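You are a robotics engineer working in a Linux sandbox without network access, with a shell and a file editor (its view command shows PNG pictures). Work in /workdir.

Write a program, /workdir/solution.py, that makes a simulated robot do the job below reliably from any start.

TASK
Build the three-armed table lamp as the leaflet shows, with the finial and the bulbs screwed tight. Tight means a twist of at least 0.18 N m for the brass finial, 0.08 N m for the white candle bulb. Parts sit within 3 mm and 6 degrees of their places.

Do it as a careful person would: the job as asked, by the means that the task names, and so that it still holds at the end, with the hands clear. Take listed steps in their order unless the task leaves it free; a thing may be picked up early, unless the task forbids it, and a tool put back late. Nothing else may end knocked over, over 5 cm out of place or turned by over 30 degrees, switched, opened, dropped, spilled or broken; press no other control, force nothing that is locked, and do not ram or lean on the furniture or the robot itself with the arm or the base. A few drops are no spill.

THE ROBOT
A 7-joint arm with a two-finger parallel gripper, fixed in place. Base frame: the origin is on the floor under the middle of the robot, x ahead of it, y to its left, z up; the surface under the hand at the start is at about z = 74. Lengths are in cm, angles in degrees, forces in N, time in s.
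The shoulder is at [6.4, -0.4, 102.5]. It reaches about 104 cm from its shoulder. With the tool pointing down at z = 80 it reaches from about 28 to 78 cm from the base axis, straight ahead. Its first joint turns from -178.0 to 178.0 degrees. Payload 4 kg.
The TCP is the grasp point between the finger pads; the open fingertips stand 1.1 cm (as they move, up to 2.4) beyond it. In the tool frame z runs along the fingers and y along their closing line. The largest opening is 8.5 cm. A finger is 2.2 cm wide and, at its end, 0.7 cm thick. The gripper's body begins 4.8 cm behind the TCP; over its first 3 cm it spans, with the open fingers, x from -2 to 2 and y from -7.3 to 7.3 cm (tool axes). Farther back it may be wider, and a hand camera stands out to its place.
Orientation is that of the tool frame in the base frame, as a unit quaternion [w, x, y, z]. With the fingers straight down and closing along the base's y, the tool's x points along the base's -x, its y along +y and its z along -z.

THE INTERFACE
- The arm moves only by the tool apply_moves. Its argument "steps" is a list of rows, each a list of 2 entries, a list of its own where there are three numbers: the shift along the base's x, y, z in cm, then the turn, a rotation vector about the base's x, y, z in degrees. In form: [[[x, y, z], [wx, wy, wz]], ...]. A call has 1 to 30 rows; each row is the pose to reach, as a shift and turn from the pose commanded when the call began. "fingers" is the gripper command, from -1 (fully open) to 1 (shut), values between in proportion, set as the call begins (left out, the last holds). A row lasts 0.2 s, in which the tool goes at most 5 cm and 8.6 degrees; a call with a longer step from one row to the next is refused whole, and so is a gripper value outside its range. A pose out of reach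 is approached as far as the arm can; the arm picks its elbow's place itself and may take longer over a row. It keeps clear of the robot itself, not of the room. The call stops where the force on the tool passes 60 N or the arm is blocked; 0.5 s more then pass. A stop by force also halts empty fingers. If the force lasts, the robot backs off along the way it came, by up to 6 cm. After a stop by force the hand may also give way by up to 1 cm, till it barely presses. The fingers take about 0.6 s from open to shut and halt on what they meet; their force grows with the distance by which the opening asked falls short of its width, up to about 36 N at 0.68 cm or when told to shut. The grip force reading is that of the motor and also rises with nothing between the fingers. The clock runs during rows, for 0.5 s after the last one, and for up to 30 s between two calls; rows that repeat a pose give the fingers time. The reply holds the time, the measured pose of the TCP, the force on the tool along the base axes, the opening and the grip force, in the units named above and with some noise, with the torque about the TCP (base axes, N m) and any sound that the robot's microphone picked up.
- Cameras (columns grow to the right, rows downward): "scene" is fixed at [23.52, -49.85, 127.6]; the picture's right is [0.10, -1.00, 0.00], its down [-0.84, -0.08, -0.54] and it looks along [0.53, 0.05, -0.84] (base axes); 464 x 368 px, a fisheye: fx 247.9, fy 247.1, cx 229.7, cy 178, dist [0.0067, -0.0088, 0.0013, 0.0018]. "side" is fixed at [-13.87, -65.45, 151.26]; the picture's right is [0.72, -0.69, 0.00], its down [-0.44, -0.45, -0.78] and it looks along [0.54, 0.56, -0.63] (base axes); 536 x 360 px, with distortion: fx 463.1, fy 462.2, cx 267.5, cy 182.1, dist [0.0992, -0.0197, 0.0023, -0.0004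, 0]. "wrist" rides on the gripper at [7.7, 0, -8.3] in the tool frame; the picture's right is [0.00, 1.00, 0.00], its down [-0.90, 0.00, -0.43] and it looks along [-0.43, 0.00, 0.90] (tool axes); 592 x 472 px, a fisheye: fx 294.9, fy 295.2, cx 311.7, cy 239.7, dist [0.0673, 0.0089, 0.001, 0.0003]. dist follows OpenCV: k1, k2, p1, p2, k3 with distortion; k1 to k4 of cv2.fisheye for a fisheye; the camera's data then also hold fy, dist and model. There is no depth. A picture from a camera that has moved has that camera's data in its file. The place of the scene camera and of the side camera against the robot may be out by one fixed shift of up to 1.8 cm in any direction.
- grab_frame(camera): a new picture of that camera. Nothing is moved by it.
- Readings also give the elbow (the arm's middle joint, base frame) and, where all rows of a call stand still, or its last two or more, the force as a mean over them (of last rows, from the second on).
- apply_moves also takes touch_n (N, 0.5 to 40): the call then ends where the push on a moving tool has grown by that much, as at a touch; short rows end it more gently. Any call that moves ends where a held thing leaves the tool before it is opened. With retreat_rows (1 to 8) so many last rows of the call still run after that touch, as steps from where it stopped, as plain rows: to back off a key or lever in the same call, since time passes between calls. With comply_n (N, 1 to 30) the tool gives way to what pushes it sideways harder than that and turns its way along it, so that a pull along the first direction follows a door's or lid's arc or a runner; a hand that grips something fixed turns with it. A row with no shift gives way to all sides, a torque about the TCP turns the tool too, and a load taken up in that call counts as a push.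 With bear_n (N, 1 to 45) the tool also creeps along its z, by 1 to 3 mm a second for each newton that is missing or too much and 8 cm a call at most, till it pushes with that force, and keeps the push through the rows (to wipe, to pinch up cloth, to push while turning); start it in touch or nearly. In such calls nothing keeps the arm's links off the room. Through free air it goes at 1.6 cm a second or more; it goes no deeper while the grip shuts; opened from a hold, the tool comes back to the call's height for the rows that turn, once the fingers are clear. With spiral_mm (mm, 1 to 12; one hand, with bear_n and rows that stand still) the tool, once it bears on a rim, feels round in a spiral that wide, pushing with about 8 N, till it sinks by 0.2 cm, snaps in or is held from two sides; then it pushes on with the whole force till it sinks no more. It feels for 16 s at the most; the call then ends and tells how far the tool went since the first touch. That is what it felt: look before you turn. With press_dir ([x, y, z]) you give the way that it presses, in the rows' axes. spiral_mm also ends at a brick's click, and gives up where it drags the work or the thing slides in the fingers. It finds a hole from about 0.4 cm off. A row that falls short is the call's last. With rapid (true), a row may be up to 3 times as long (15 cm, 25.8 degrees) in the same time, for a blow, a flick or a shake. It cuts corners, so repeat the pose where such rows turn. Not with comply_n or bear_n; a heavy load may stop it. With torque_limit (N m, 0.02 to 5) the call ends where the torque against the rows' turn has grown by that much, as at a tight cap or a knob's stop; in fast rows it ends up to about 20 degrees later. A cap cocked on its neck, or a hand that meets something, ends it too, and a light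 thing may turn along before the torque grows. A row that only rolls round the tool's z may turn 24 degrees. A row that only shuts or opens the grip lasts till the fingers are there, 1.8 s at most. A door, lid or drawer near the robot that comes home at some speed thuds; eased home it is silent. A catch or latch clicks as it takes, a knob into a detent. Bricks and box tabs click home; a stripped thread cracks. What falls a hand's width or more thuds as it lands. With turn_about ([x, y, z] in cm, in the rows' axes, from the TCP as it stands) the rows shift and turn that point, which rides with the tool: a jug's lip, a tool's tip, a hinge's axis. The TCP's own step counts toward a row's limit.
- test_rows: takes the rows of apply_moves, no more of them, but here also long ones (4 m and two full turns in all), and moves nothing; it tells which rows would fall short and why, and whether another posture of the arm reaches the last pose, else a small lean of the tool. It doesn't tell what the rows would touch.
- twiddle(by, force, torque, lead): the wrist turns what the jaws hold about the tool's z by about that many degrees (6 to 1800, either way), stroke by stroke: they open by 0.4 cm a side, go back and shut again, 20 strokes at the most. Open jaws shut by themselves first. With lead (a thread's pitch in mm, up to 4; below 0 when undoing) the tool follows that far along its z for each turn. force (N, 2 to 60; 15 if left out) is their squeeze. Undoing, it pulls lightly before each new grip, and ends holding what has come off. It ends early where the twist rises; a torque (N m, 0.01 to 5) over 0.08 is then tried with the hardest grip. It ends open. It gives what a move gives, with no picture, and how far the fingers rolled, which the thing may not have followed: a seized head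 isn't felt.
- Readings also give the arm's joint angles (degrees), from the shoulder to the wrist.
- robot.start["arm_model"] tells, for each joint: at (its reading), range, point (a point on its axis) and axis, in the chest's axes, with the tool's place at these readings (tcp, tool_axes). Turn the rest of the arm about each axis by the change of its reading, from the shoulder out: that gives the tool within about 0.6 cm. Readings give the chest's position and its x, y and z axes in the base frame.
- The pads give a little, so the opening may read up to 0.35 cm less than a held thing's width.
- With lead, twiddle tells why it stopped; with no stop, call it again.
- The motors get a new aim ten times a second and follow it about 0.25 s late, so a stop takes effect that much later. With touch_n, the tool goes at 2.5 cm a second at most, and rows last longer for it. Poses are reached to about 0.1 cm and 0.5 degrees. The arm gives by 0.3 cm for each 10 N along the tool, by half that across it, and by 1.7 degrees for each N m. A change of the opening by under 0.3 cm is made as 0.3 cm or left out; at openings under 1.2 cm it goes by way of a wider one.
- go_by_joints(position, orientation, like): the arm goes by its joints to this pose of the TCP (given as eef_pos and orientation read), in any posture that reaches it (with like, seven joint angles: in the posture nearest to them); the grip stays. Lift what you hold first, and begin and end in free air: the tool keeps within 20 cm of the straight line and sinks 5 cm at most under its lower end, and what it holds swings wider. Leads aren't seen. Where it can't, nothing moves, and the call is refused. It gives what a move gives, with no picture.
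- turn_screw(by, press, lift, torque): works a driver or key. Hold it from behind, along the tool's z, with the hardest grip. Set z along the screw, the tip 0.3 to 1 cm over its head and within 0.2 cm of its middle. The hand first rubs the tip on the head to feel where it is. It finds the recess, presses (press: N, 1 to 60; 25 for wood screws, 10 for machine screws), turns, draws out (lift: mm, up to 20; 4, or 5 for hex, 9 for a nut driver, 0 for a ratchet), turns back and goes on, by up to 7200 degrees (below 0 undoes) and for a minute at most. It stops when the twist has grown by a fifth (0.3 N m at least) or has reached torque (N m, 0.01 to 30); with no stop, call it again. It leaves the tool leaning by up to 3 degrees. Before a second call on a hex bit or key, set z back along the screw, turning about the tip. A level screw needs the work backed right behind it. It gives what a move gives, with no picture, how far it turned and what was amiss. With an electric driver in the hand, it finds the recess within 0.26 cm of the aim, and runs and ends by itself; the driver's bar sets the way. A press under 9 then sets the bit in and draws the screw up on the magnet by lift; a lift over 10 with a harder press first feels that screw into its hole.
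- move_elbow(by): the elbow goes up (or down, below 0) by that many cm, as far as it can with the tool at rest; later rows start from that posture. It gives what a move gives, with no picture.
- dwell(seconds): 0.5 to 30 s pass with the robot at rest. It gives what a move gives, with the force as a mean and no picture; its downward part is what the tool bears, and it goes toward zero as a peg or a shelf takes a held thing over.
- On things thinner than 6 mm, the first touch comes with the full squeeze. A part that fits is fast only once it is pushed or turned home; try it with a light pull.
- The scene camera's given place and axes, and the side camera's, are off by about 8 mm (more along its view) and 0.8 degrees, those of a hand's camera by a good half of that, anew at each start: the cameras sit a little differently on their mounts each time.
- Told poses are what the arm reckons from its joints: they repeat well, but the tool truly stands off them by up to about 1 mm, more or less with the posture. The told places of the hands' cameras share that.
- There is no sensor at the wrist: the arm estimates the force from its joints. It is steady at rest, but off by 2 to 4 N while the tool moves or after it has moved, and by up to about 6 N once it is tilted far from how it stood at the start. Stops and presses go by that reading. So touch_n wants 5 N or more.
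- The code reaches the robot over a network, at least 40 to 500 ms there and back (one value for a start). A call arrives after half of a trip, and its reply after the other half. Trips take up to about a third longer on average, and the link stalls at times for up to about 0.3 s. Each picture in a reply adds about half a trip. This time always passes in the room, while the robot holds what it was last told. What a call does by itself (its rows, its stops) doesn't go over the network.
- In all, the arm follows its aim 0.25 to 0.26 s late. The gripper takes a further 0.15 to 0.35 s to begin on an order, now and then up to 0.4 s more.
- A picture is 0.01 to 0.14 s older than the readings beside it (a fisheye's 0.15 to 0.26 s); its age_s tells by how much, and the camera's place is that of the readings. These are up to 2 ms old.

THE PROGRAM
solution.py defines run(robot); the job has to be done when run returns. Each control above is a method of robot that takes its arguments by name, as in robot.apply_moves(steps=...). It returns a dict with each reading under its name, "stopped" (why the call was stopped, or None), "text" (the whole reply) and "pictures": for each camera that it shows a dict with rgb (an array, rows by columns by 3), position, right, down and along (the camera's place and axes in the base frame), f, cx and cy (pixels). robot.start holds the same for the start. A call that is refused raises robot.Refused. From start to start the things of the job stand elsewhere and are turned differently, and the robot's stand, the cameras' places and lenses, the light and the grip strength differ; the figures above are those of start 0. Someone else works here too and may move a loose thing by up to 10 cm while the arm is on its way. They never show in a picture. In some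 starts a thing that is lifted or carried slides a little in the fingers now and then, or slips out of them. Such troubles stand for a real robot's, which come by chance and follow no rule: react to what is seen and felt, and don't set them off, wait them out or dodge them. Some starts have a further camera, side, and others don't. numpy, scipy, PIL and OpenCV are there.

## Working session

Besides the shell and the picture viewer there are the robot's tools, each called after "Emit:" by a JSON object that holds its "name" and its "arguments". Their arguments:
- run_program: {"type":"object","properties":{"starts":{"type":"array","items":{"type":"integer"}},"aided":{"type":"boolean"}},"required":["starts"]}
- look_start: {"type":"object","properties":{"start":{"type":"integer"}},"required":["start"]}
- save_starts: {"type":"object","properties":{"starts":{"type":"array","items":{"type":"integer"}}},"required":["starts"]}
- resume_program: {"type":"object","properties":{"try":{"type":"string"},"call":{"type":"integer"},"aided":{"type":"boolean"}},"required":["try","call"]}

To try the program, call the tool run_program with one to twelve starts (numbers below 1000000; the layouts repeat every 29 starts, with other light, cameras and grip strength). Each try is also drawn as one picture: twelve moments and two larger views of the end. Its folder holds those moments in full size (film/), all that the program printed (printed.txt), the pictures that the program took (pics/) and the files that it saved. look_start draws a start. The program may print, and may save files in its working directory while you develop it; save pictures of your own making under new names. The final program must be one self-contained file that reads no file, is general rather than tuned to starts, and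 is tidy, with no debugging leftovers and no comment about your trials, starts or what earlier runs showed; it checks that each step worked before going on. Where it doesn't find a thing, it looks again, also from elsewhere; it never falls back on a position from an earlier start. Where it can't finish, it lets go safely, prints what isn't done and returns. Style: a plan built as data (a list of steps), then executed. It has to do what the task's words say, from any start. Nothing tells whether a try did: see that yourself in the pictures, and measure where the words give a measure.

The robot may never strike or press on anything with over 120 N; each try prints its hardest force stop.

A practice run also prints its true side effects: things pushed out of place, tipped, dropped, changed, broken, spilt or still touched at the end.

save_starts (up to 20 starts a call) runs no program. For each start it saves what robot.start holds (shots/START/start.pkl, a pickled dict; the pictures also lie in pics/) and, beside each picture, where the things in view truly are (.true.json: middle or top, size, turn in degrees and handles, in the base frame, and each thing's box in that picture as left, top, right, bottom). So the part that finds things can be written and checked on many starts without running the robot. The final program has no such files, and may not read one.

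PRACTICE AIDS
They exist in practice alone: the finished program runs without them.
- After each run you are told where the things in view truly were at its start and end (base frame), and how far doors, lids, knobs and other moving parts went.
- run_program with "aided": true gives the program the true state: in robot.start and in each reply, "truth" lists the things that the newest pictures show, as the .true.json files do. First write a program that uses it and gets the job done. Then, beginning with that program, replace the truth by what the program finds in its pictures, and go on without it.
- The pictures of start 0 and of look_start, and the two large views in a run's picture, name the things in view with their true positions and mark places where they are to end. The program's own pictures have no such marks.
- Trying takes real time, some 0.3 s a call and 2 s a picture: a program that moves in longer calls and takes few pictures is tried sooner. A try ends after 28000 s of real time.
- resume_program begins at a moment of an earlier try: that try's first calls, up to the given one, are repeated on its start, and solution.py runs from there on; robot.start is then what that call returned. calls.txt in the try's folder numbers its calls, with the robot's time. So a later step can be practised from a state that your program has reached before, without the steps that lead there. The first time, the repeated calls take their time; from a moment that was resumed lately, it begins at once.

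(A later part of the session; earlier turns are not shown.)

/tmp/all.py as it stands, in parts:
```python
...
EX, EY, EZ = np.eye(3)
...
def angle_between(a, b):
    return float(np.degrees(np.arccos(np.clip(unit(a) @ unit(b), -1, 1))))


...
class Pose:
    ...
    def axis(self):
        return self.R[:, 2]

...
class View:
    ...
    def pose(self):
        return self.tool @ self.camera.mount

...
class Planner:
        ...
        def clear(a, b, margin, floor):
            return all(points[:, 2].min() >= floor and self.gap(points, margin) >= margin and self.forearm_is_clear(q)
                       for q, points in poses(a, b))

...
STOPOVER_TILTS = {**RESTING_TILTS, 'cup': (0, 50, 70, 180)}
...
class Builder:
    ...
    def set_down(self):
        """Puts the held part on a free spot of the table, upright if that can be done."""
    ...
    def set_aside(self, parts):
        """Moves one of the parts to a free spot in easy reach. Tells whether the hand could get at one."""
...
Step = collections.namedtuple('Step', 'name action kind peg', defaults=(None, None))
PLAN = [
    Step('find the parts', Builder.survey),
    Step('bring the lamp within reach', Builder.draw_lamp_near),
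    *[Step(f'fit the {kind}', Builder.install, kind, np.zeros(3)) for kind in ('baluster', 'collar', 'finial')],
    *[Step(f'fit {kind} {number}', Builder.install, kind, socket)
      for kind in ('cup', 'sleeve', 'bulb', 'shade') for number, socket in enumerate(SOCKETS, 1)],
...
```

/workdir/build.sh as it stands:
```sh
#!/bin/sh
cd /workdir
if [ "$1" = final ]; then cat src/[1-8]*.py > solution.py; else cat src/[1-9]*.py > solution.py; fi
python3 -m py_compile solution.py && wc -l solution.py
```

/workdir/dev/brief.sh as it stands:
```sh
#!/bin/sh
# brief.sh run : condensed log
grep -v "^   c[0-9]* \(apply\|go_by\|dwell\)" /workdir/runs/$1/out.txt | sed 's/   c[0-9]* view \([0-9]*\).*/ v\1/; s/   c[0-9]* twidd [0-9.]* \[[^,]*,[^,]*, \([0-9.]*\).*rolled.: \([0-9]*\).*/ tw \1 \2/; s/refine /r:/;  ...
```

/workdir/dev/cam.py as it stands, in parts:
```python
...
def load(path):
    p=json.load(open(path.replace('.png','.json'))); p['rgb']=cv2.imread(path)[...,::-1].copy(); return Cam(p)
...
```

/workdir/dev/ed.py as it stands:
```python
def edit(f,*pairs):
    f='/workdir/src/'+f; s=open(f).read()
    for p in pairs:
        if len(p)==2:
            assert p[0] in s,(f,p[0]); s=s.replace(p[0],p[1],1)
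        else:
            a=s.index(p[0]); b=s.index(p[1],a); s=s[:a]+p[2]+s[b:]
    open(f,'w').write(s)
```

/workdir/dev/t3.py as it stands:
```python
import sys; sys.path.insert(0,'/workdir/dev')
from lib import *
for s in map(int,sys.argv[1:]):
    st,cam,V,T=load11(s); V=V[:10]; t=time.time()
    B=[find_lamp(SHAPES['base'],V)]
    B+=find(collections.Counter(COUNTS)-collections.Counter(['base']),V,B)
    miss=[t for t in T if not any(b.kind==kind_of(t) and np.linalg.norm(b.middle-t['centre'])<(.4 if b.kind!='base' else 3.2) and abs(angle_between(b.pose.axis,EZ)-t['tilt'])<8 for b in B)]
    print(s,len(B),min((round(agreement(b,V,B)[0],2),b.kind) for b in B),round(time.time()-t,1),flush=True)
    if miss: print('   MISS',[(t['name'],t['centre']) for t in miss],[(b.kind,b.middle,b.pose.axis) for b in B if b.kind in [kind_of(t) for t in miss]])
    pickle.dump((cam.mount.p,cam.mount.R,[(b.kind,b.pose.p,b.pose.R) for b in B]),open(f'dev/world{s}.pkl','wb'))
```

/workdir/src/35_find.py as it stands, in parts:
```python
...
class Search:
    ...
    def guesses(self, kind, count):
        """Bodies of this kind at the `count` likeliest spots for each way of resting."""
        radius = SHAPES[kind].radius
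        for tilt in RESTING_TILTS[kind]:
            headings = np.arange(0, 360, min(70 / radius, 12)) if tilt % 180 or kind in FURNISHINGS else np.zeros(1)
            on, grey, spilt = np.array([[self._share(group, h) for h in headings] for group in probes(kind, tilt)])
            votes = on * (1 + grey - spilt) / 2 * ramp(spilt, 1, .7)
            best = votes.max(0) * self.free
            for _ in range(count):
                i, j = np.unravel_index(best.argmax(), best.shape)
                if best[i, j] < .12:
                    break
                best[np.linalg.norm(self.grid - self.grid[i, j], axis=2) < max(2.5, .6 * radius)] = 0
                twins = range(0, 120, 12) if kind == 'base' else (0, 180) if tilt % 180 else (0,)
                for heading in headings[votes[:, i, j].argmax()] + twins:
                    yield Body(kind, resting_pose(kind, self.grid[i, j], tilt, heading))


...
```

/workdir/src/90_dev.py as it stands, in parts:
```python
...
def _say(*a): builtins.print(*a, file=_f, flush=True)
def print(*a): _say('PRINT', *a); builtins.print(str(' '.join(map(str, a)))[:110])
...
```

View /workdir/v/s.png

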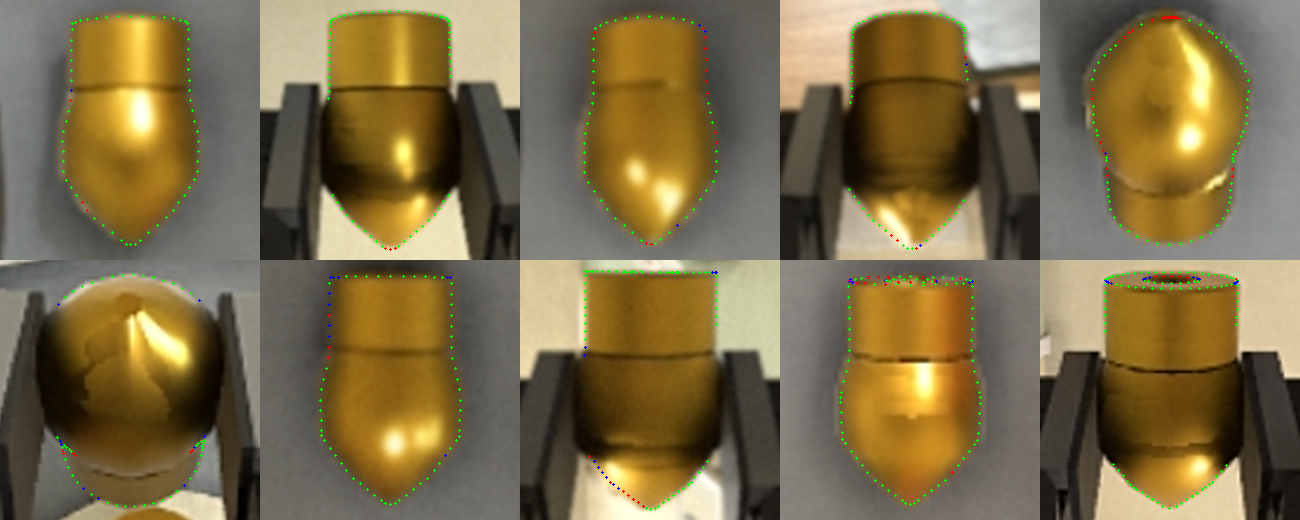

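```bash
cd /workdir/dev && python3 - <<'E'
from ed import edit
edit('35_find.py',("""                twins = range(0, 120, 12) if kind == 'base' else (0, 180) if tilt % 180 else (0,)
""",""),
("""            on, grey, spilt =""","""            twins = range(0, 120, 12) if kind == 'base' else range(0, 360, (45 if radius < 4 else 180) if tilt % 180 else 360)
            on, grey, spilt ="""))
E
cd ..; timeout 200 python3 dev/t3.py 0 2
cat > dev/exp_drop.py <<'E'

def _mess(kind, tilt):
    def act(b, step):
        if b.held: b.set_down()
        if any(p.kind == kind and abs(angle_between(p.pose.axis, EZ) - (180 if tilt > 100 else tilt)) < 10 for p in b.things): return
        old = STOPOVER_TILTS[kind]; STOPOVER_TILTS[kind] = (tilt,)
        try:
            P = sorted([p for p in b.things if p.kind == kind], key=lambda p: p.pose.axis[2])
            _say('MESS', kind, tilt, b.set_aside(P[:1] if tilt == 180 else P))
        finally: STOPOVER_TILTS[kind] = old; b.put_down.clear()
    return Step(f'mess {kind} {tilt}', act)
_run2 = run
def run(robot):
    v = int(robot.start['pictures']['scene']['position'][0] * 100) % 2
    _say('VARIANT', v)
    PLAN[2:2] = ([_mess('baluster', 92), _mess('collar', 90), _mess('cup', 115), _mess('sleeve', 90), _mess('shade', 90)]
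                 + ([_mess('baluster', 180), _mess('shade', 180)] if v else []))
    _run2(robot)
E
cp dev/exp_drop.py src/95_exp.py; ./build.sh; rm src/95_exp.py
python3 - <<'E'
import pickle
for s in range(29):
    print(s,int(pickle.load(open(f'/workdir/shots/{s}/start.pkl','rb'))['pictures']['scene']['position'][0]*100)%2,end='; ')
E
```

```text
0 18 (np.float64(0.68), 'cup') 41.8
2 18 (np.float64(0.57), 'finial') 33.0
1491 solution.py
0 0; 1 0; 2 0; 3 0; 4 1; 5 1; 6 1; 7 1; 8 0; 9 0; 10 1; 11 1; 12 0; 13 1; 14 0; 15 0; 16 0; 17 0; 18 1; 19 0; 20 0; 21 0; 22 1; 23 0; 24 1; 25 0; 26 1; 27 0; 28 0; 
```

Emit:
{"name": "run_program", "arguments": {"starts": [0,8,14,6,10,11], "aided": true}}

```text
start 0: the program ran to its end; ended at 1770 s after 795 calls; force stops 0; side effects: none; picture: runs/015_start0/film.png
truly, at the start (base frame, cm): cream lamp base middle [54.3, -5.0, 81.1], turned -90.0 degrees; blue china baluster middle [68.7, -28.0, 77.2], turned -107.0 degrees; brass collar middle [34.1, -11.0, 74.6], turned -135.0 degrees; brass shade cup middle [35.2, 14.5, 74.7], turned 2.0 degrees; cream candle sleeve middle [64.3, -44.2, 75.9], turned -107.0 degrees; pink tulip shade middle [72.3, 29.0, 78.9], turned -150.0 degrees; brass shade cup middle [41.1, 28.7, 74.7], turned -171.0 degrees; cream candle sleeve middle [48.1, -19.2, 75.9], turned -178.0 degrees; pink tulip shade middle [31.7, 1.5, 78.9], turned -153.0 degrees; brass shade cup middle [52.9, 30.8, 74.7], turned 21.0 degrees; cream candle sleeve middle [33.3, -19.7, 75.9], turned 150.0 degrees; pink tulip shade middle [46.0, 12.4, 78.9], turned 32.0 degrees; brass finial middle [33.7, -28.4, 75.4], turned -122.0 degrees; white candle bulb middle [41.5, -37.0, 75.6],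 turned 26.0 degrees; white candle bulb middle [41.8, -6.8, 75.6], turned -140.0 degrees; white candle bulb middle [50.9, -52.5, 75.6], turned -94.0 degrees
truly, at the end (base frame, cm): cream lamp base middle [54.3, -5.0, 81.1], turned -90.0 degrees; blue china baluster middle [53.0, -5.0, 82.7], turned 1.0 degrees; brass collar middle [53.1, -5.0, 86.5], turned 165.0 degrees; brass shade cup middle [49.1, -11.8, 80.7], turned -13.0 degrees; cream candle sleeve middle [49.1, -11.8, 82.4], turned -91.0 degrees; pink tulip shade middle [49.1, -11.8, 85.4], turned -25.0 degrees; brass shade cup middle [49.1, 1.8, 80.7], turned 129.0 degrees; cream candle sleeve middle [49.2, 1.8, 82.4], turned -134.0 degrees; pink tulip shade middle [49.2, 1.9, 85.4], turned -153.0 degrees; brass shade cup middle [60.8, -5.0, 80.7], turned 33.0 degrees; cream candle sleeve middle [60.9, -5.0, 82.4], turned -180.0 degrees; pink tulip shade middle [60.9, -5.0, 85.4], turned 17.0 degrees; brass finial middle [53.0, -5.0, 89.2], turned -108.0 degrees; white candle bulb middle [49.2, 1.8, 87.1], turned 56.0 degrees; white candle bulb middle [49.1, -11.7, 87.1], turned -159.0 degrees; white candle bulb middle [60.8, -5.0, 87.1], turned 68.0 degrees
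fit cup 1: the cup is not where it should be
The lamp is built.

start 8: the program ran to its end; ended at 1782 s after 630 calls; force stops 0; side effects: none; picture: runs/015_start8/film.png
truly, at the start (base frame, cm): cream lamp base middle [66.5, 9.2, 81.1], turned -91.0 degrees; blue china baluster middle [57.6, -3.9, 77.2], turned 9.0 degrees; brass collar middle [51.8, -3.8, 74.6], turned -90.0 degrees; brass shade cup middle [70.8, 22.6, 74.7], turned -83.0 degrees; cream candle sleeve middle [45.1, -11.2, 75.9], turned 39.0 degrees; pink tulip shade middle [63.8, 45.2, 78.9], turned 99.0 degrees; brass shade cup middle [46.5, 32.2, 74.7], turned 128.0 degrees; cream candle sleeve middle [46.4, 11.5, 75.9], turned 116.0 degrees; pink tulip shade middle [44.4, 17.7, 78.9], turned 180.0 degrees; brass shade cup middle [71.7, 33.2, 74.7], turned -88.0 degrees; cream candle sleeve middle [46.9, 0.3, 75.9], turned -141.0 degrees; pink tulip shade middle [59.6, 28.3, 78.9], turned 33.0 degrees; brass finial middle [54.6, -34.8, 75.4], turned 154.0 degrees; white candle bulb middle [70.1, -5.9, 75.6], turned -16.0 degrees; white candle bulb middle [75.2, -9.5, 75.6], turned 85.0 degrees; white candle bulb middle [45.5, -29.7, 75.6], turned -164.0 degrees
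truly, at the end (base frame, cm): cream lamp base middle [66.5, 9.2, 81.1], turned -91.0 degrees; blue china baluster middle [65.2, 9.2, 82.7], turned -83.0 degrees; brass collar middle [65.3, 9.2, 86.5], turned 153.0 degrees; brass shade cup middle [73.0, 9.1, 80.7], turned -53.0 degrees; cream candle sleeve middle [73.0, 9.1, 82.4], turned 55.0 degrees; pink tulip shade middle [73.0, 9.2, 85.4], turned 69.0 degrees; brass shade cup middle [61.3, 2.5, 80.7], turned 97.0 degrees; cream candle sleeve middle [61.3, 2.5, 82.4], turned 103.0 degrees; pink tulip shade middle [61.5, 15.9, 85.4], turned -160.0 degrees; brass shade cup middle [61.4, 16.0, 80.7], turned -81.0 degrees; cream candle sleeve middle [61.4, 16.0, 82.4], turned -118.0 degrees; pink tulip shade middle [61.3, 2.4, 85.4], turned 3.0 degrees; brass finial middle [65.2, 9.2, 89.2], turned -155.0 degrees; white candle bulb middle [73.0, 9.1, 87.1], turned -109.0 degrees; white candle bulb middle [61.4, 16.0, 87.1], turned 110.0 degrees; white candle bulb middle [61.2, 2.5, 87.1], turned -139.0 degrees
The lamp is built.

start 14: the program ran to its end; ended at 1556 s after 644 calls; force stops 0; side effects: none; picture: runs/015_start14/film.png
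truly, at the start (base frame, cm): cream lamp base middle [53.6, -4.5, 81.1], turned -100.0 degrees; blue china baluster middle [33.2, -8.6, 77.2], turned 13.0 degrees; brass collar middle [39.7, 0.0, 74.6], turned -88.0 degrees; brass shade cup middle [67.9, 15.2, 74.7], turned -44.0 degrees; cream candle sleeve middle [65.1, -29.8, 75.9], turned -31.0 degrees; pink tulip shade middle [56.2, -22.6, 78.9], turned 39.0 degrees; brass shade cup middle [48.9, 11.8, 74.7], turned -35.0 degrees; cream candle sleeve middle [32.1, -28.0, 75.9], turned 93.0 degrees; pink tulip shade middle [39.8, 31.9, 78.9], turned 19.0 degrees; brass shade cup middle [58.2, 29.4, 74.7], turned 96.0 degrees; cream candle sleeve middle [44.8, -21.5, 75.9], turned 103.0 degrees; pink tulip shade middle [39.2, 17.2, 78.9], turned -22.0 degrees; brass finial middle [47.6, -27.2, 75.4], turned -105.0 degrees; white candle bulb middle [36.3, -22.2, 75.6], turned -99.0 degrees; white candle bulb middle [49.1, -51.3, 75.6], turned -140.0 degrees; white candle bulb middle [38.6, -50.2, 75.6], turned 123.0 degrees
truly, at the end (base frame, cm): cream lamp base middle [53.5, -4.8, 81.1], turned -102.0 degrees; blue china baluster middle [52.3, -4.5, 82.7], turned 20.0 degrees; brass collar middle [52.3, -4.5, 86.5], turned 90.0 degrees; brass shade cup middle [59.9, -6.1, 80.7], turned -120.0 degrees; cream candle sleeve middle [59.9, -6.1, 82.4], turned -17.0 degrees; pink tulip shade middle [49.7, 2.8, 85.4], turned 70.0 degrees; brass shade cup middle [47.1, -10.4, 80.7], turned -66.0 degrees; cream candle sleeve middle [49.8, 2.9, 82.4], turned 136.0 degrees; pink tulip shade middle [47.0, -10.4, 85.4], turned 132.0 degrees; brass shade cup middle [49.7, 2.9, 80.7], turned 35.0 degrees; cream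 candle sleeve middle [47.1, -10.3, 82.4], turned 115.0 degrees; pink tulip shade middle [59.9, -6.1, 85.4], turned -52.0 degrees; brass finial middle [52.3, -4.5, 89.2], turned -130.0 degrees; white candle bulb middle [49.8, 2.9, 87.1], turned 65.0 degrees; white candle bulb middle [47.1, -10.3, 87.1], turned -148.0 degrees; white candle bulb middle [59.9, -6.1, 87.1], turned -115.0 degrees
The lamp is built.

start 6: the program ran to its end; ended at 1978 s after 776 calls; force stops 0; side effects: none; picture: runs/015_start6/film.png
truly, at the start (base frame, cm): cream lamp base middle [62.4, -0.8, 81.1], turned -81.0 degrees; blue china baluster middle [47.9, -18.6, 77.2], turned 64.0 degrees; brass collar middle [69.1, -31.3, 74.6], turned -50.0 degrees; brass shade cup middle [70.7, 16.7, 74.7], turned 122.0 degrees; cream candle sleeve middle [51.3, -40.0, 75.9], turned 160.0 degrees; pink tulip shade middle [60.3, 26.2, 78.9], turned -125.0 degrees; brass shade cup middle [41.0, 9.8, 74.7], turned -42.0 degrees; cream candle sleeve middle [44.2, -26.8, 75.9], turned 113.0 degrees; pink tulip shade middle [51.4, 16.0, 78.9], turned 154.0 degrees; brass shade cup middle [50.1, 28.9, 74.7], turned -71.0 degrees; cream candle sleeve middle [49.8, -28.2, 75.9], turned -80.0 degrees; pink tulip shade middle [40.5, 22.9, 78.9], turned 115.0 degrees; brass finial middle [67.2, -20.0, 75.4], turned -142.0 degrees; white candle bulb middle [40.7, -41.4, 75.6], turned 37.0 degrees; white candle bulb middle [39.5, -28.8, 75.6], turned 15.0 degrees; white candle bulb middle [61.2, -47.0, 75.6], turned 68.0 degrees
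truly, at the end (base frame, cm): cream lamp base middle [62.4, -0.9, 81.1], turned -81.0 degrees; blue china baluster middle [61.2, -1.1, 82.7], turned 116.0 degrees; brass collar middle [61.1, -1.1, 86.5], turned 4.0 degrees; brass shade cup middle [58.4, -8.4, 80.7], turned 137.0 degrees; cream candle sleeve middle [68.9, 0.2, 82.4], turned -152.0 degrees; pink tulip shade middle [69.0, 0.2, 85.4], turned -155.0 degrees; brass shade cup middle [56.2, 5.0, 80.7], turned -71.0 degrees; cream candle sleeve middle [56.3, 5.0, 82.4], turned 115.0 degrees; pink tulip shade middle [56.1, 5.1, 85.4], turned 152.0 degrees; brass shade cup middle [68.9, 0.2, 80.7], turned -142.0 degrees; cream candle sleeve middle [58.4, -8.4, 82.4], turned -34.0 degrees; pink tulip shade middle [58.5, -8.4, 85.4], turned 70.0 degrees; brass finial middle [61.1, -1.1, 89.2], turned -99.0 degrees; white candle bulb middle [68.8, 0.2, 87.1], turned -108.0 degrees; white candle bulb middle [58.4, -8.4, 87.1], turned -168.0 degrees; white candle bulb middle [56.2, 5.0, 87.1], turned -154.0 degrees
mess collar 90: the fingers closed to 0.0 cm on the collar
The lamp is built.

start 10: the program ran to its end; ended at 1359 s after 747 calls; force stops 0; side effects: wr lamp finial is still touched; picture: runs/015_start10/film.png
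truly, at the start (base frame, cm): cream lamp base middle [65.4, -5.7, 81.1], turned -91.0 degrees; blue china baluster middle [73.6, -42.8, 77.2], turned 180.0 degrees; brass collar middle [48.0, -33.5, 74.6], turned -55.0 degrees; brass shade cup middle [44.5, 1.1, 74.7], turned 39.0 degrees; cream candle sleeve middle [51.6, -43.8, 75.9], turned 147.0 degrees; pink tulip shade middle [77.8, 23.4, 78.9], turned 175.0 degrees; brass shade cup middle [64.8, 16.4, 74.7], turned -176.0 degrees; cream candle sleeve middle [46.9, -23.0, 75.9], turned -38.0 degrees; pink tulip shade middle [45.9, 17.7, 78.9], turned -117.0 degrees; brass shade cup middle [67.3, 34.3, 74.7], turned 55.0 degrees; cream candle sleeve middle [64.2, -53.8, 75.9], turned -124.0 degrees; pink tulip shade middle [43.5, -10.3, 78.9], turned 58.0 degrees; brass finial middle [69.8, -17.9, 75.4], turned 24.0 degrees; white candle bulb middle [71.9, -29.3, 75.6], turned 167.0 degrees; white candle bulb middle [53.7, -15.0, 75.6], turned -5.0 degrees; white candle bulb middle [46.8, -49.8, 75.6], turned 61.0 degrees
truly, at the end (base frame, cm): cream lamp base middle [65.4, -5.7, 81.1], turned -91.0 degrees; blue china baluster middle [64.2, -5.6, 82.7], turned 132.0 degrees; brass collar middle [64.1, -5.7, 86.5], turned -129.0 degrees; brass shade cup middle [44.5, 1.1, 74.7], turned 39.0 degrees; cream candle sleeve middle [51.6, -43.8, 75.9], turned 147.0 degrees; pink tulip shade middle [61.0, -21.2, 76.9], turned 120.0 degrees; brass shade cup middle [64.8, 16.4, 74.7], turned -176.0 degrees; cream candle sleeve middle [46.9, -23.0, 75.9], turned -38.0 degrees; pink tulip shade middle [45.9, 17.7, 78.9], turned -117.0 degrees; brass shade cup middle [67.3, 34.3, 74.7], turned 55.0 degrees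; cream candle sleeve middle [64.2, -53.8, 75.9], turned -124.0 degrees; pink tulip shade middle [43.5, -10.3, 78.9], turned 58.0 degrees; brass finial middle [54.0, -26.7, 104.4], turned 83.0 degrees; white candle bulb middle [71.9, -29.3, 75.6], turned 167.0 degrees; white candle bulb middle [53.7, -15.0, 75.6], turned -5.0 degrees; white candle bulb middle [46.8, -49.8, 75.6], turned 61.0 degrees
fit the finial: there is no room to put the finial down
fit the finial: there is no room to put the finial down
fit the finial: there is no room to put the finial down
fit the finial: there is no room to put the finial down
fit the finial: there is no room to put the finial down
fit the finial: there is no room to put the finial down
fit the finial: there is no room to put the finial down
fit the finial: there is no room to put the finial down
stand clear: there is no room to put the finial down
stand clear: there is no room to put the finial down
stand clear: there is no room to put the finial down
stand clear: there is no room to put the finial down
stand clear: there is no room to put the finial down
stand clear: there is no room to put the finial down
stand clear: there is no room to put the finial down
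stand clear: there is no room to put the finial down
Not done: fit the finial, fit cup 1, fit cup 2, fit cup 3, fit sleeve 1, fit sleeve 2, fit sleeve 3, fit bulb

start 11: the program ran to its end; ended at 1950 s after 753 calls; force stops 0; side effects: none; picture: runs/015_start11/film.png
truly, at the start (base frame, cm): cream lamp base middle [54.8, 31.7, 81.1], turned 12.0 degrees; blue china baluster middle [65.2, 5.9, 77.2], turned -157.0 degrees; brass collar middle [37.8, 17.0, 74.6], turned 23.0 degrees; brass shade cup middle [43.9, 48.2, 74.7], turned 73.0 degrees; cream candle sleeve middle [57.3, 15.3, 75.9], turned -122.0 degrees; pink tulip shade middle [37.4, 37.9, 78.9], turned -59.0 degrees; brass shade cup middle [54.9, 62.9, 74.7], turned 42.0 degrees; cream candle sleeve middle [32.7, 17.8, 75.9], turned -83.0 degrees; pink tulip shade middle [36.1, 65.8, 78.9], turned 3.0 degrees; brass shade cup middle [32.1, 54.2, 74.7], turned -131.0 degrees; cream candle sleeve middle [45.1, 9.0, 75.9], turned -113.0 degrees; pink tulip shade middle [69.7, 55.9, 78.9], turned 159.0 degrees; brass finial middle [66.0, 15.2, 75.4], turned 52.0 degrees; white candle bulb middle [40.5, 28.0, 75.6], turned 15.0 degrees; white candle bulb middle [45.1, -9.6, 75.6], turned 38.0 degrees; white candle bulb middle [74.2, -1.7, 75.6], turned 48.0 degrees
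truly, at the end (base frame, cm): cream lamp base middle [54.8, 31.7, 81.1], turned 13.0 degrees; blue china baluster middle [55.1, 30.4, 82.7], turned 82.0 degrees; brass collar middle [55.1, 30.5, 86.5], turned -71.0 degrees; brass shade cup middle [49.4, 25.1, 80.7], turned 118.0 degrees; cream candle sleeve middle [49.4, 25.1, 82.4], turned -122.0 degrees; pink tulip shade middle [49.4, 25.1, 85.4], turned -74.0 degrees; brass shade cup middle [53.4, 38.0, 80.7], turned -17.0 degrees; cream candle sleeve middle [62.6, 28.1, 82.4], turned -82.0 degrees; pink tulip shade middle [62.6, 28.1, 85.4], turned -35.0 degrees; brass shade cup middle [62.5, 28.1, 80.7], turned -130.0 degrees; cream candle sleeve middle [53.4, 38.0, 82.4], turned -111.0 degrees; pink tulip shade middle [53.4, 38.1, 85.4], turned 112.0 degrees; brass finial middle [55.1, 30.4, 89.2], turned 130.0 degrees; white candle bulb middle [53.4, 38.0, 87.1], turned 108.0 degrees; white candle bulb middle [49.4, 25.1, 87.1], turned -82.0 degrees; white candle bulb middle [62.5, 28.1, 87.1], turned -111.0 degrees
fit shade 2: a move ended early: the held thing left the tool; the commanded pose is now the measured one
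fit shade 2: a straight move ended early: stopped in row 5: the held thing left the tool; the commanded pose i
The lamp is built.
```

```bash
cd /workdir && ls && wc -l src/*.py && cat build.sh && cat dev/step.sh && cat src/60_builder.py
```

```text
__pycache__
build.sh
dev
pics
runs
shots
solution.py
src
start0
v
  231 src/10_geometry.py
  100 src/20_shapes.py
  205 src/30_camera.py
  139 src/35_find.py
  139 src/40_arm.py
  174 src/50_planner.py
  430 src/60_builder.py
   55 src/90_dev.py
 1473 total
#!/bin/sh
cd /workdir
if [ "$1" = final ]; then cat src/[1-8]*.py > solution.py; else cat src/[1-9]*.py > solution.py; fi
python3 -m py_compile solution.py && wc -l solution.py
#!/bin/sh
# step.sh 014_2 "bulb 1" [chars]
/workdir/dev/brief.sh $(echo $1 | sed 's/_/_start/') | grep "^STEP fit $2" | sed 's/ lower [a-z]*/ L/g; s/ held [a-z]*/ H/g; s/ look_around view [0-9]*//g' | cut -c1-${3:-1800}

# ---------------------------------------------------------------- building

# A part's foot passes the `top` of its peg and comes to rest at `height` above the table, give or take `slack`.
Seat = collections.namedtuple('Seat', 'height slack top')
SEATS = {'baluster': Seat(5.55, .5, 14.4), 'collar': Seat(11.9, .5, 14.4), 'finial': Seat(13.85, .28, 14.4),
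         'cup': Seat(6.05, .35, 10.7), 'sleeve': Seat(6.52, .35, 10.7), 'bulb': Seat(9.5, .4, 10.7),
         'shade': Seat(6.48, .35, 17.5)}
# Screwing takes a part `travel` cm further down, by `pitch` mm a turn, until the twist is `torque` N m.
Thread = collections.namedtuple('Thread', 'travel pitch torque')
THREADS = {'finial': Thread(.78, 1.2, .24), 'bulb': Thread(.8, 2.6, .115)}
NEARLY_ON_TABLE = (1, 1, .02, .001, .001, .3)
AWKWARD = 7
# The tilts at which a part is put down, the best first. A cup that is let go on its edge tips upright.
STOPOVER_TILTS = {**RESTING_TILTS, 'cup': (0, 50, 70, 180)}
BETWEEN_PADS = (.3, .05, .3, .05, .05, .05)
ON_SEAT = (.2, .2, .01, .05, .05, .05)
# Sideways offsets at which a part that has landed on a rim is tried again.
HOPS = [np.zeros(3)] + [turn(EZ, angle) @ EX * radius for radius, count in ((.11, 6), (.22, 10))
                        for angle in np.arange(count) * 360 / count]


class Builder:
    """Keeps track of the things on the table and carries out the steps of the plan."""

    def __init__(self, robot):
        self.robot, self.arm = robot, Arm(robot)
        self.camera = Camera(robot.start['pictures']['wrist'], self.arm.tool)
        self.things, self.mounted, self.doubted, self.put_down = [], [], set(), set()
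        self.planner = Planner(self.arm.kinematics, self.things)
        self.lamp = self.table_area = self.held = self.grasp = None
        self.grip_is_sure = True

    # -- looking

    @property
    def bodies(self):
        return [*self.things, self.held] if self.held else self.things

    def missing(self):
        return collections.Counter(COUNTS) - collections.Counter(body.kind for body in self.bodies + self.mounted)

    def look(self):
        self.arm.call('dwell', seconds=.5)
        self.check_held()
        view = View(self.camera, self.robot.grab_frame(camera='wrist')['pictures']['wrist'], self.arm.width)
        if self.held:
            self.held.pose = view.tool @ self.grasp
        return view

    def look_around(self, radius, azimuths):
        """Pictures from an arc high over the table, looking along it first one way and then the other."""
        kinematics, views = self.arm.kinematics, []
        for side in (1, -1) if self.arm.joints[6] > 0 else (-1, 1):
            for azimuth in side * np.array(azimuths):
                tool = Pose(kinematics.shoulder + about_z(azimuth) @ (radius, 0, 3.5), hand_down(azimuth + 90 * side))
                self.travel(kinematics.inverse(tool))
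                views.append(self.look())
        return views

    def survey(self, step=None):
        """Finds every thing anew, with more views from elsewhere as long as one is missing."""
        if not self.held:
            self.arm.set_fingers(8.5)
        views = []
        for radius, azimuths in ((55, (70, 45, 20, -5, -30)), (63, (55, 30, 5, -20)), (40, (60, 25, -10, -45))):
            views += self.look_around(radius, azimuths)
            self.things[:] = [body for body in self.things if settle(body, views, self.bodies, 3)]
            if self.lamp not in self.things:
                lamp = find_lamp(self.lamp.shape if self.lamp else SHAPES['base'], views)
                if lamp is None:
                    continue
                self.lamp = lamp
                self.things.append(lamp)
            if step and self.missing()[step.kind]:
                part = Body(step.kind, self.seat_pose(step))
                if settle(part, views, self.bodies, 2):
                    self.things.append(part)
            self.things += find(self.missing(), views, self.bodies)
            if not self.missing():
                break
        if self.lamp not in self.things:
            raise Setback('the lamp base was not found')
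        if self.table_area is None:
            fit(self.things, views, self.things, ON_TABLE, (1, 0), calibrate=True)
            self.table_area = ConvexHull(np.vstack([body.middle for body in self.things] + [self.lamp.skin])[:, :2])

    def check_surroundings(self, view, spot):
        """Raises a setback when a thing near the spot is no longer where it was."""
        for body in self.things:
            if body not in self.doubted and np.linalg.norm((body.middle - spot)[:2]) < 22 + body.shape.radius:
                trial, others = copy.copy(body), [other for other in self.bodies if other is not body]
                fit([trial], [view], others, ON_TABLE, (3, 0))
                share, count = agreement(trial, [view], others)
                if count > 30 and share < .3:
                    self.doubted.add(body)
                    raise Setback(f'the {body.kind} seems to have moved')

    def refine(self, body, views, spread=ON_TABLE):
        """Fits a thing that should be about where it was."""
        fit([body], views, self.bodies, spread, (5, 2, 0, 0))
        share, count = agreement(body, views[-1:], self.bodies)
        if count and share < .38:
            raise Setback(f'the {body.kind} is not where it should be')

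    def refine_lamp(self, views):
        pose = self.lamp.pose
        self.lamp.pose = Pose((*pose.p[:2], TABLE), about_z(bearing(pose.R[:, 0])))
        self.refine(self.lamp, views, NEARLY_ON_TABLE)

    def look_at_held(self):
        """Takes a picture, and takes note if the held part has slid in the fingers."""
        view, held = self.look(), self.held
        trials = [Body(held.kind, held.pose.shifted(EZ * slid)) for slid in (0, -.5, .5)]
        for trial in trials:
            fit([trial], [view], self.things, BETWEEN_PADS, (10, 5, 2, 0, 0), view.tool.R)
        best = max(trials, key=lambda trial: evidence(trial, [view], self.things))
        before, after = (agreement(body, [view], self.things)[0] for body in (held, best))
        # One picture tells too little about how far off a rounded part is.
        rounded = held.kind in THREADS
        if after > max(PRESENT, before + .15) and view.shift_seen(held, best.pose) > (.17 if rounded else .07):
            held.pose, self.grasp = best.pose, view.tool.inverse() @ best.pose
            self.grip_is_sure &= not rounded
        return view

    def check_held(self):
        if self.held and self.arm.width < .6:
            raise Setback(f'the {self.held.kind} has slipped out of the fingers')

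    # -- moving

    def travel(self, joints):
        load = hand_points(self.arm.width)[::3]
        if self.held:
            load = np.vstack([load, self.grasp.out(self.held.shape.skin)])
        for posture in self.planner.route(self.arm.joints, joints, load):
            self.arm.swing(posture)

    def steer(self, now, goal, **options):
        """Goes straight from the pose `now`, as a picture gives it, to `goal`."""
        self.arm.go(goal.p - now.p, rotvec(goal.R @ now.R.T), **options)

    def steer_held(self, view, foot, axis):
        """Brings the held part's foot to this point, with its axis along `axis`."""
        R = Rotation.align_vectors([axis], [self.held.pose.axis])[0].as_matrix() @ view.tool.R
        self.steer(view.tool, Pose(foot - R @ self.grasp.p, R), step=1)

    def held_height(self):
        return (self.arm.tool @ self.grasp).p[2]

    def lower(self, height, force=6):
        """Lowers the held part until it touches. Returns how far its foot then is above `height`."""
        self.arm.move(EZ * (height - .7 - self.held_height()), step=.25, touch_n=force)
        return self.held_height() - height

    def let_go(self, rise):
        part, self.held = self.held, None
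        part.pose = self.arm.tool @ self.grasp
        self.things.append(part)
        self.arm.set_fingers(self.arm.width + PLAY)
        self.arm.go(EZ * rise, step=1)
        return part

    def back_off(self):
        """After a setback: rises clear of the things, as far as the arm can."""
        self.arm.call('dwell', seconds=1.5)
        if self.arm.width < .6:
            self.held = None
        if not self.held:
            self.arm.set_fingers(self.arm.width + .5)
        self.arm.move(EZ * np.clip(TABLE + 30 - self.arm.tool.p[2], 0, HOVER), step=1)

    # -- handling parts

    def pick(self, part, descent):
        planned = descent.tool.inverse() @ part.pose
        self.planner.failed.append(descent.tool)
        self.arm.set_fingers(descent.width + PLAY)
        self.travel(descent.joints)
        views = []
        for height in (HOVER / 2, 0):
            views.append(self.look())
            self.refine(part, views)
            self.check_surroundings(views[-1], part.middle)
            self.steer(views[-1].tool, (part.pose @ planned.inverse()).shifted(EZ * height), step=.5, touch_n=8)
        self.arm.set_fingers(0)
        view = self.look()
        if abs(self.arm.width - descent.width) > .8:
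            raise Setback(f'the fingers closed to {self.arm.width:.1f} cm on the {part.kind}')
        pinched = part.pose.out(EZ * part.pose.into(view.tool.p))
        part.pose = part.pose.shifted(-view.tool.R @ (EY * view.tool.into(pinched)))
        if part.kind not in THREADS:
            fit([part], [view], self.things, ON_TABLE, (4, 2, 0, 0))
        self.things.remove(part)
        self.held, self.grasp, self.grip_is_sure = part, view.tool.inverse() @ part.pose, True
        self.arm.go(EZ * descent.rise, step=1)

    def stopovers(self, part):
        """Targets on the table from which the part could be taken afresh."""
        spots = self.planner.free_spots(part, self.table_area)
        return [Target(spot, tilt, HOVER) for tilt in STOPOVER_TILTS[part.kind] for spot in spots]

    def set_down(self):
        """Puts the held part on a free spot of the table, upright if that can be done."""
        kind = self.held.kind
        for target in self.stopovers(self.held):
            descent = self.planner.placing(kind, self.grasp, self.arm.width, target, self.arm.joints)
            if descent:
                break
        else:
            raise Setback(f'there is no room to put the {kind} down')
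        goal = descent.tool @ self.grasp
        self.travel(descent.joints)
        view = self.look_at_held()
        self.check_surroundings(view, target.spot)
        self.steer_held(view, goal.p + EZ * (HOVER - 2), goal.axis)
        if self.lower(goal.p[2]) > .8:
            raise Setback(f'the {kind} met something above the table')
        part = self.let_go(descent.rise)
        part.pose = goal
        self.put_down.add(part)
        view = self.look()
        fit([part], [view], self.things, ON_TABLE, (14, 6))
        self.refine(part, [view])

    def set_aside(self, parts):
        """Moves one of the parts to a free spot in easy reach. Tells whether the hand could get at one."""
        for part in parts:
            for target in self.stopovers(part):
                descent = self.planner.picking(part, target, (0, -15, 15, -30, 30))
                if descent:
                    self.pick(part, descent)
                    self.set_down()
                    return True
        return False

    def seat_pose(self, step):
        return self.lamp.pose @ Pose(step.peg + EZ * SEATS[step.kind].height)

    def seat_target(self, step):
        seat = SEATS[step.kind]
        return Target(self.seat_pose(step).p, 0, max(seat.top - seat.height + 3, 7))

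    def seated_part(self, step):
        seat = self.seat_pose(step)
        return next((body for body in self.things if body.kind == step.kind and body.pose.axis[2] > .96
                     and within(seat.into([body.pose.p]), (-.8, -.8, -1.3), (.8, .8, .4)).size), None)

    def fetch(self, step):
        """Takes the handiest part of the kind. If none goes to its seat easily in one grip, moves one first."""
        parts = [body for body in self.things if body.kind == step.kind]
        if not parts:
            raise Setback(f'no {step.kind} was found')
        options = [(self.planner.picking(part, self.seat_target(step)), part) for part in parts]
        options = [option for option in options if option[0]]
        descent, part = min(options, key=lambda option: option[0].cost, default=(None, None))
        if (not descent or descent.cost > AWKWARD and part not in self.put_down) and self.set_aside(parts):
            return
        if descent:
            return self.pick(part, descent)
        neighbours = {body: body.gap(parts[0].skin, 8) for body in self.things
                      if body.kind in SEATS and body not in parts}
        if not self.set_aside([body for body in sorted(neighbours, key=neighbours.get) if neighbours[body] < 8]):
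            raise Setback(f'the hand cannot get at the {step.kind}')

    def line_up(self, step):
        """Steers the held part until its foot is just over the peg."""
        views = []
        for _ in range(3):
            views.append(self.look_at_held())
            self.refine_lamp(views[:1] + views[1:][-1:])
            foot = self.lamp.pose.out(step.peg + EZ * (SEATS[step.kind].top + .7))
            if not self.grip_is_sure or np.linalg.norm((foot - self.held.pose.p) * (1, 1, .2)) < .045:
                break
            self.steer_held(views[-1], foot, EZ)

    def feel_for_seat(self, step):
        """Lowers the held part, here and there around the peg, until it rests on its seat. Tells whether it does."""
        middle, height, slack = self.arm.tool.p, self.seat_pose(step).p[2], SEATS[step.kind].slack
        for hop in HOPS:
            if hop.any():
                self.arm.go(EZ * .3)
                self.arm.go((middle + hop - self.arm.tool.p) * (1, 1, 0))
            if self.lower(height) < slack or self.lower(height, 9) < slack:
                return self.held_height() > height - slack
        return False

    def deliver(self, step):
        """Sets the held part on its seat. If this grip doesn't allow that, it is to be taken afresh."""
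        descent = self.planner.placing(step.kind, self.grasp, self.arm.width, self.seat_target(step), self.arm.joints)
        if not descent:
            return self.set_down()
        self.planner.failed.append(descent.tool)
        self.travel(descent.joints)
        above = self.arm.tool.p
        self.line_up(step)
        if not (self.grip_is_sure and self.feel_for_seat(step)):
            self.grip_is_sure = False
            return self.arm.go(EZ * (above - self.arm.tool.p), step=.5)
        part = self.let_go(descent.rise)
        view = self.look()
        self.refine_lamp([view])
        self.confirm_seated(step, part, view)

    def confirm_seated(self, step, part, view):
        part.pose = self.seat_pose(step)
        self.refine(part, [view], ON_SEAT)
        part.pose = self.seat_pose(step)

    def screw_tight(self, step, part):
        thread, grip = THREADS[step.kind], GRIPS[step.kind][0]
        lift = EZ * (grip.height + fingertip(grip.width) - 1.5)
        descent = self.planner.twisting(part, part.pose.p + lift, grip.width)
        if not descent:
            raise Setback(f'the hand cannot get over the {step.kind}')
        self.planner.failed.append(descent.tool)
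        self.arm.set_fingers(grip.width + PLAY)
        self.travel(descent.joints)
        view = self.look()
        self.refine_lamp([view])
        self.confirm_seated(step, part, view)
        self.steer(view.tool, Pose(self.seat_pose(step).p + lift, descent.tool.R), step=.5, touch_n=8)
        for _ in range(6):
            stop = self.arm.call('twiddle', by=1800, force=20, torque=thread.torque, lead=thread.pitch)
            if stop:
                break
        self.arm.go(EZ * descent.rise, step=1)
        if 'torque' not in (stop or ''):
            raise Setback(f'the {step.kind} did not come tight: {stop}')
        view = self.look()
        self.refine_lamp([view])
        loose, tight = (Body(step.kind, self.seat_pose(step).shifted(-EZ * sunk)) for sunk in (0, thread.travel))
        if agreement(tight, [view], [self.lamp])[0] < agreement(loose, [view], [self.lamp])[0]:
            raise Setback(f'the {step.kind} has not gone down its thread')

    # -- the steps of the plan

    def install(self, step):
        for _ in range(16):
            part = self.seated_part(step)
            if part:
                break
            if not self.held:
                self.fetch(step)
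            elif self.held.kind == step.kind and self.grip_is_sure:
                self.deliver(step)
            else:
                self.set_down()
        else:
            raise Setback(f'no grip brings the {step.kind} to its seat')
        at = step.peg + EZ * SEATS[step.kind].height
        if step.kind in THREADS:
            self.screw_tight(step, part)
            at -= EZ * THREADS[step.kind].travel
        self.things.remove(part)
        self.mounted.append(Body(step.kind, Pose(at)))
        self.lamp.shape = Shape(*self.lamp.shape.solids, *[Lathe(s.a, s.paint, at) for s in part.shape.solids])

    def draw_lamp_near(self, step):
        """Slides the lamp by its rod toward the robot if the upright hand couldn't reach a bulb."""
        lamp = self.lamp
        pull = self.planner.pull_needed(lamp)
        if not pull.any():
            return
        path = np.vstack([lamp.skin + pull * share for share in (.5, 1)])
        for part in [body for body in self.things if body.kind in SEATS and body.gap(path, .7) < .7]:
            self.set_aside([part])
        tools = [Pose(lamp.pose.out(EZ * 11), hand_down(bearing(pull) + side)) for side in (90, -90, 60, -60, 0)]
        descent = next(filter(None, (self.planner.descent(tool, 1.4, 8) for tool in tools)), None)
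        if not descent:
            raise Setback('the hand cannot get at the rod')
        self.arm.set_fingers(descent.width + PLAY)
        self.travel(descent.joints)
        view = self.look()
        self.refine_lamp([view])
        self.steer(view.tool, Pose(lamp.pose.out(EZ * 11), descent.tool.R), step=.5, touch_n=8)
        self.arm.set_fingers(0)
        before = self.arm.tool.p
        self.arm.move(pull, step=.3)
        self.arm.set_fingers(descent.width + PLAY)
        lamp.pose = lamp.pose.shifted(self.arm.tool.p - before)
        self.arm.move(EZ * descent.rise, step=1)
        view = self.look()
        fit([lamp], [view], self.things, ON_TABLE, (16, 8))
        self.refine_lamp([view])

    def finish(self, step):
        if self.held:
            self.set_down()
        kinematics = self.arm.kinematics
        self.travel(kinematics.inverse(Pose(kinematics.shoulder + (38, 0, 8), hand_down(0))))

    def carry_out(self, step):
        """Does one step, with a new look and a new try after each setback. Tells whether it is done."""
        self.doubted.clear()
        self.planner.failed.clear()
        for attempt in range(8):
            try:
                if attempt:
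                    self.back_off()
                    self.survey(step)
                step.action(self, step)
                return True
            except Setback as setback:
                print(f'{step.name}: {setback}')
        return False


# ---------------------------------------------------------------- the plan

Step = collections.namedtuple('Step', 'name action kind peg', defaults=(None, None))
PLAN = [
    Step('find the parts', Builder.survey),
    Step('bring the lamp within reach', Builder.draw_lamp_near),
    *[Step(f'fit the {kind}', Builder.install, kind, np.zeros(3)) for kind in ('baluster', 'collar', 'finial')],
    *[Step(f'fit {kind} {number}', Builder.install, kind, socket)
      for kind in ('cup', 'sleeve', 'bulb', 'shade') for number, socket in enumerate(SOCKETS, 1)],
    Step('stand clear', Builder.finish),
]


def run(robot):
    builder = Builder(robot)
    for index, step in enumerate(PLAN):
        if not builder.carry_out(step):
            builder.back_off()
            builder.carry_out(PLAN[-1])
            print('Not done:', ', '.join(rest.name for rest in PLAN[index:]))
            return
    print('The lamp is built.')
```

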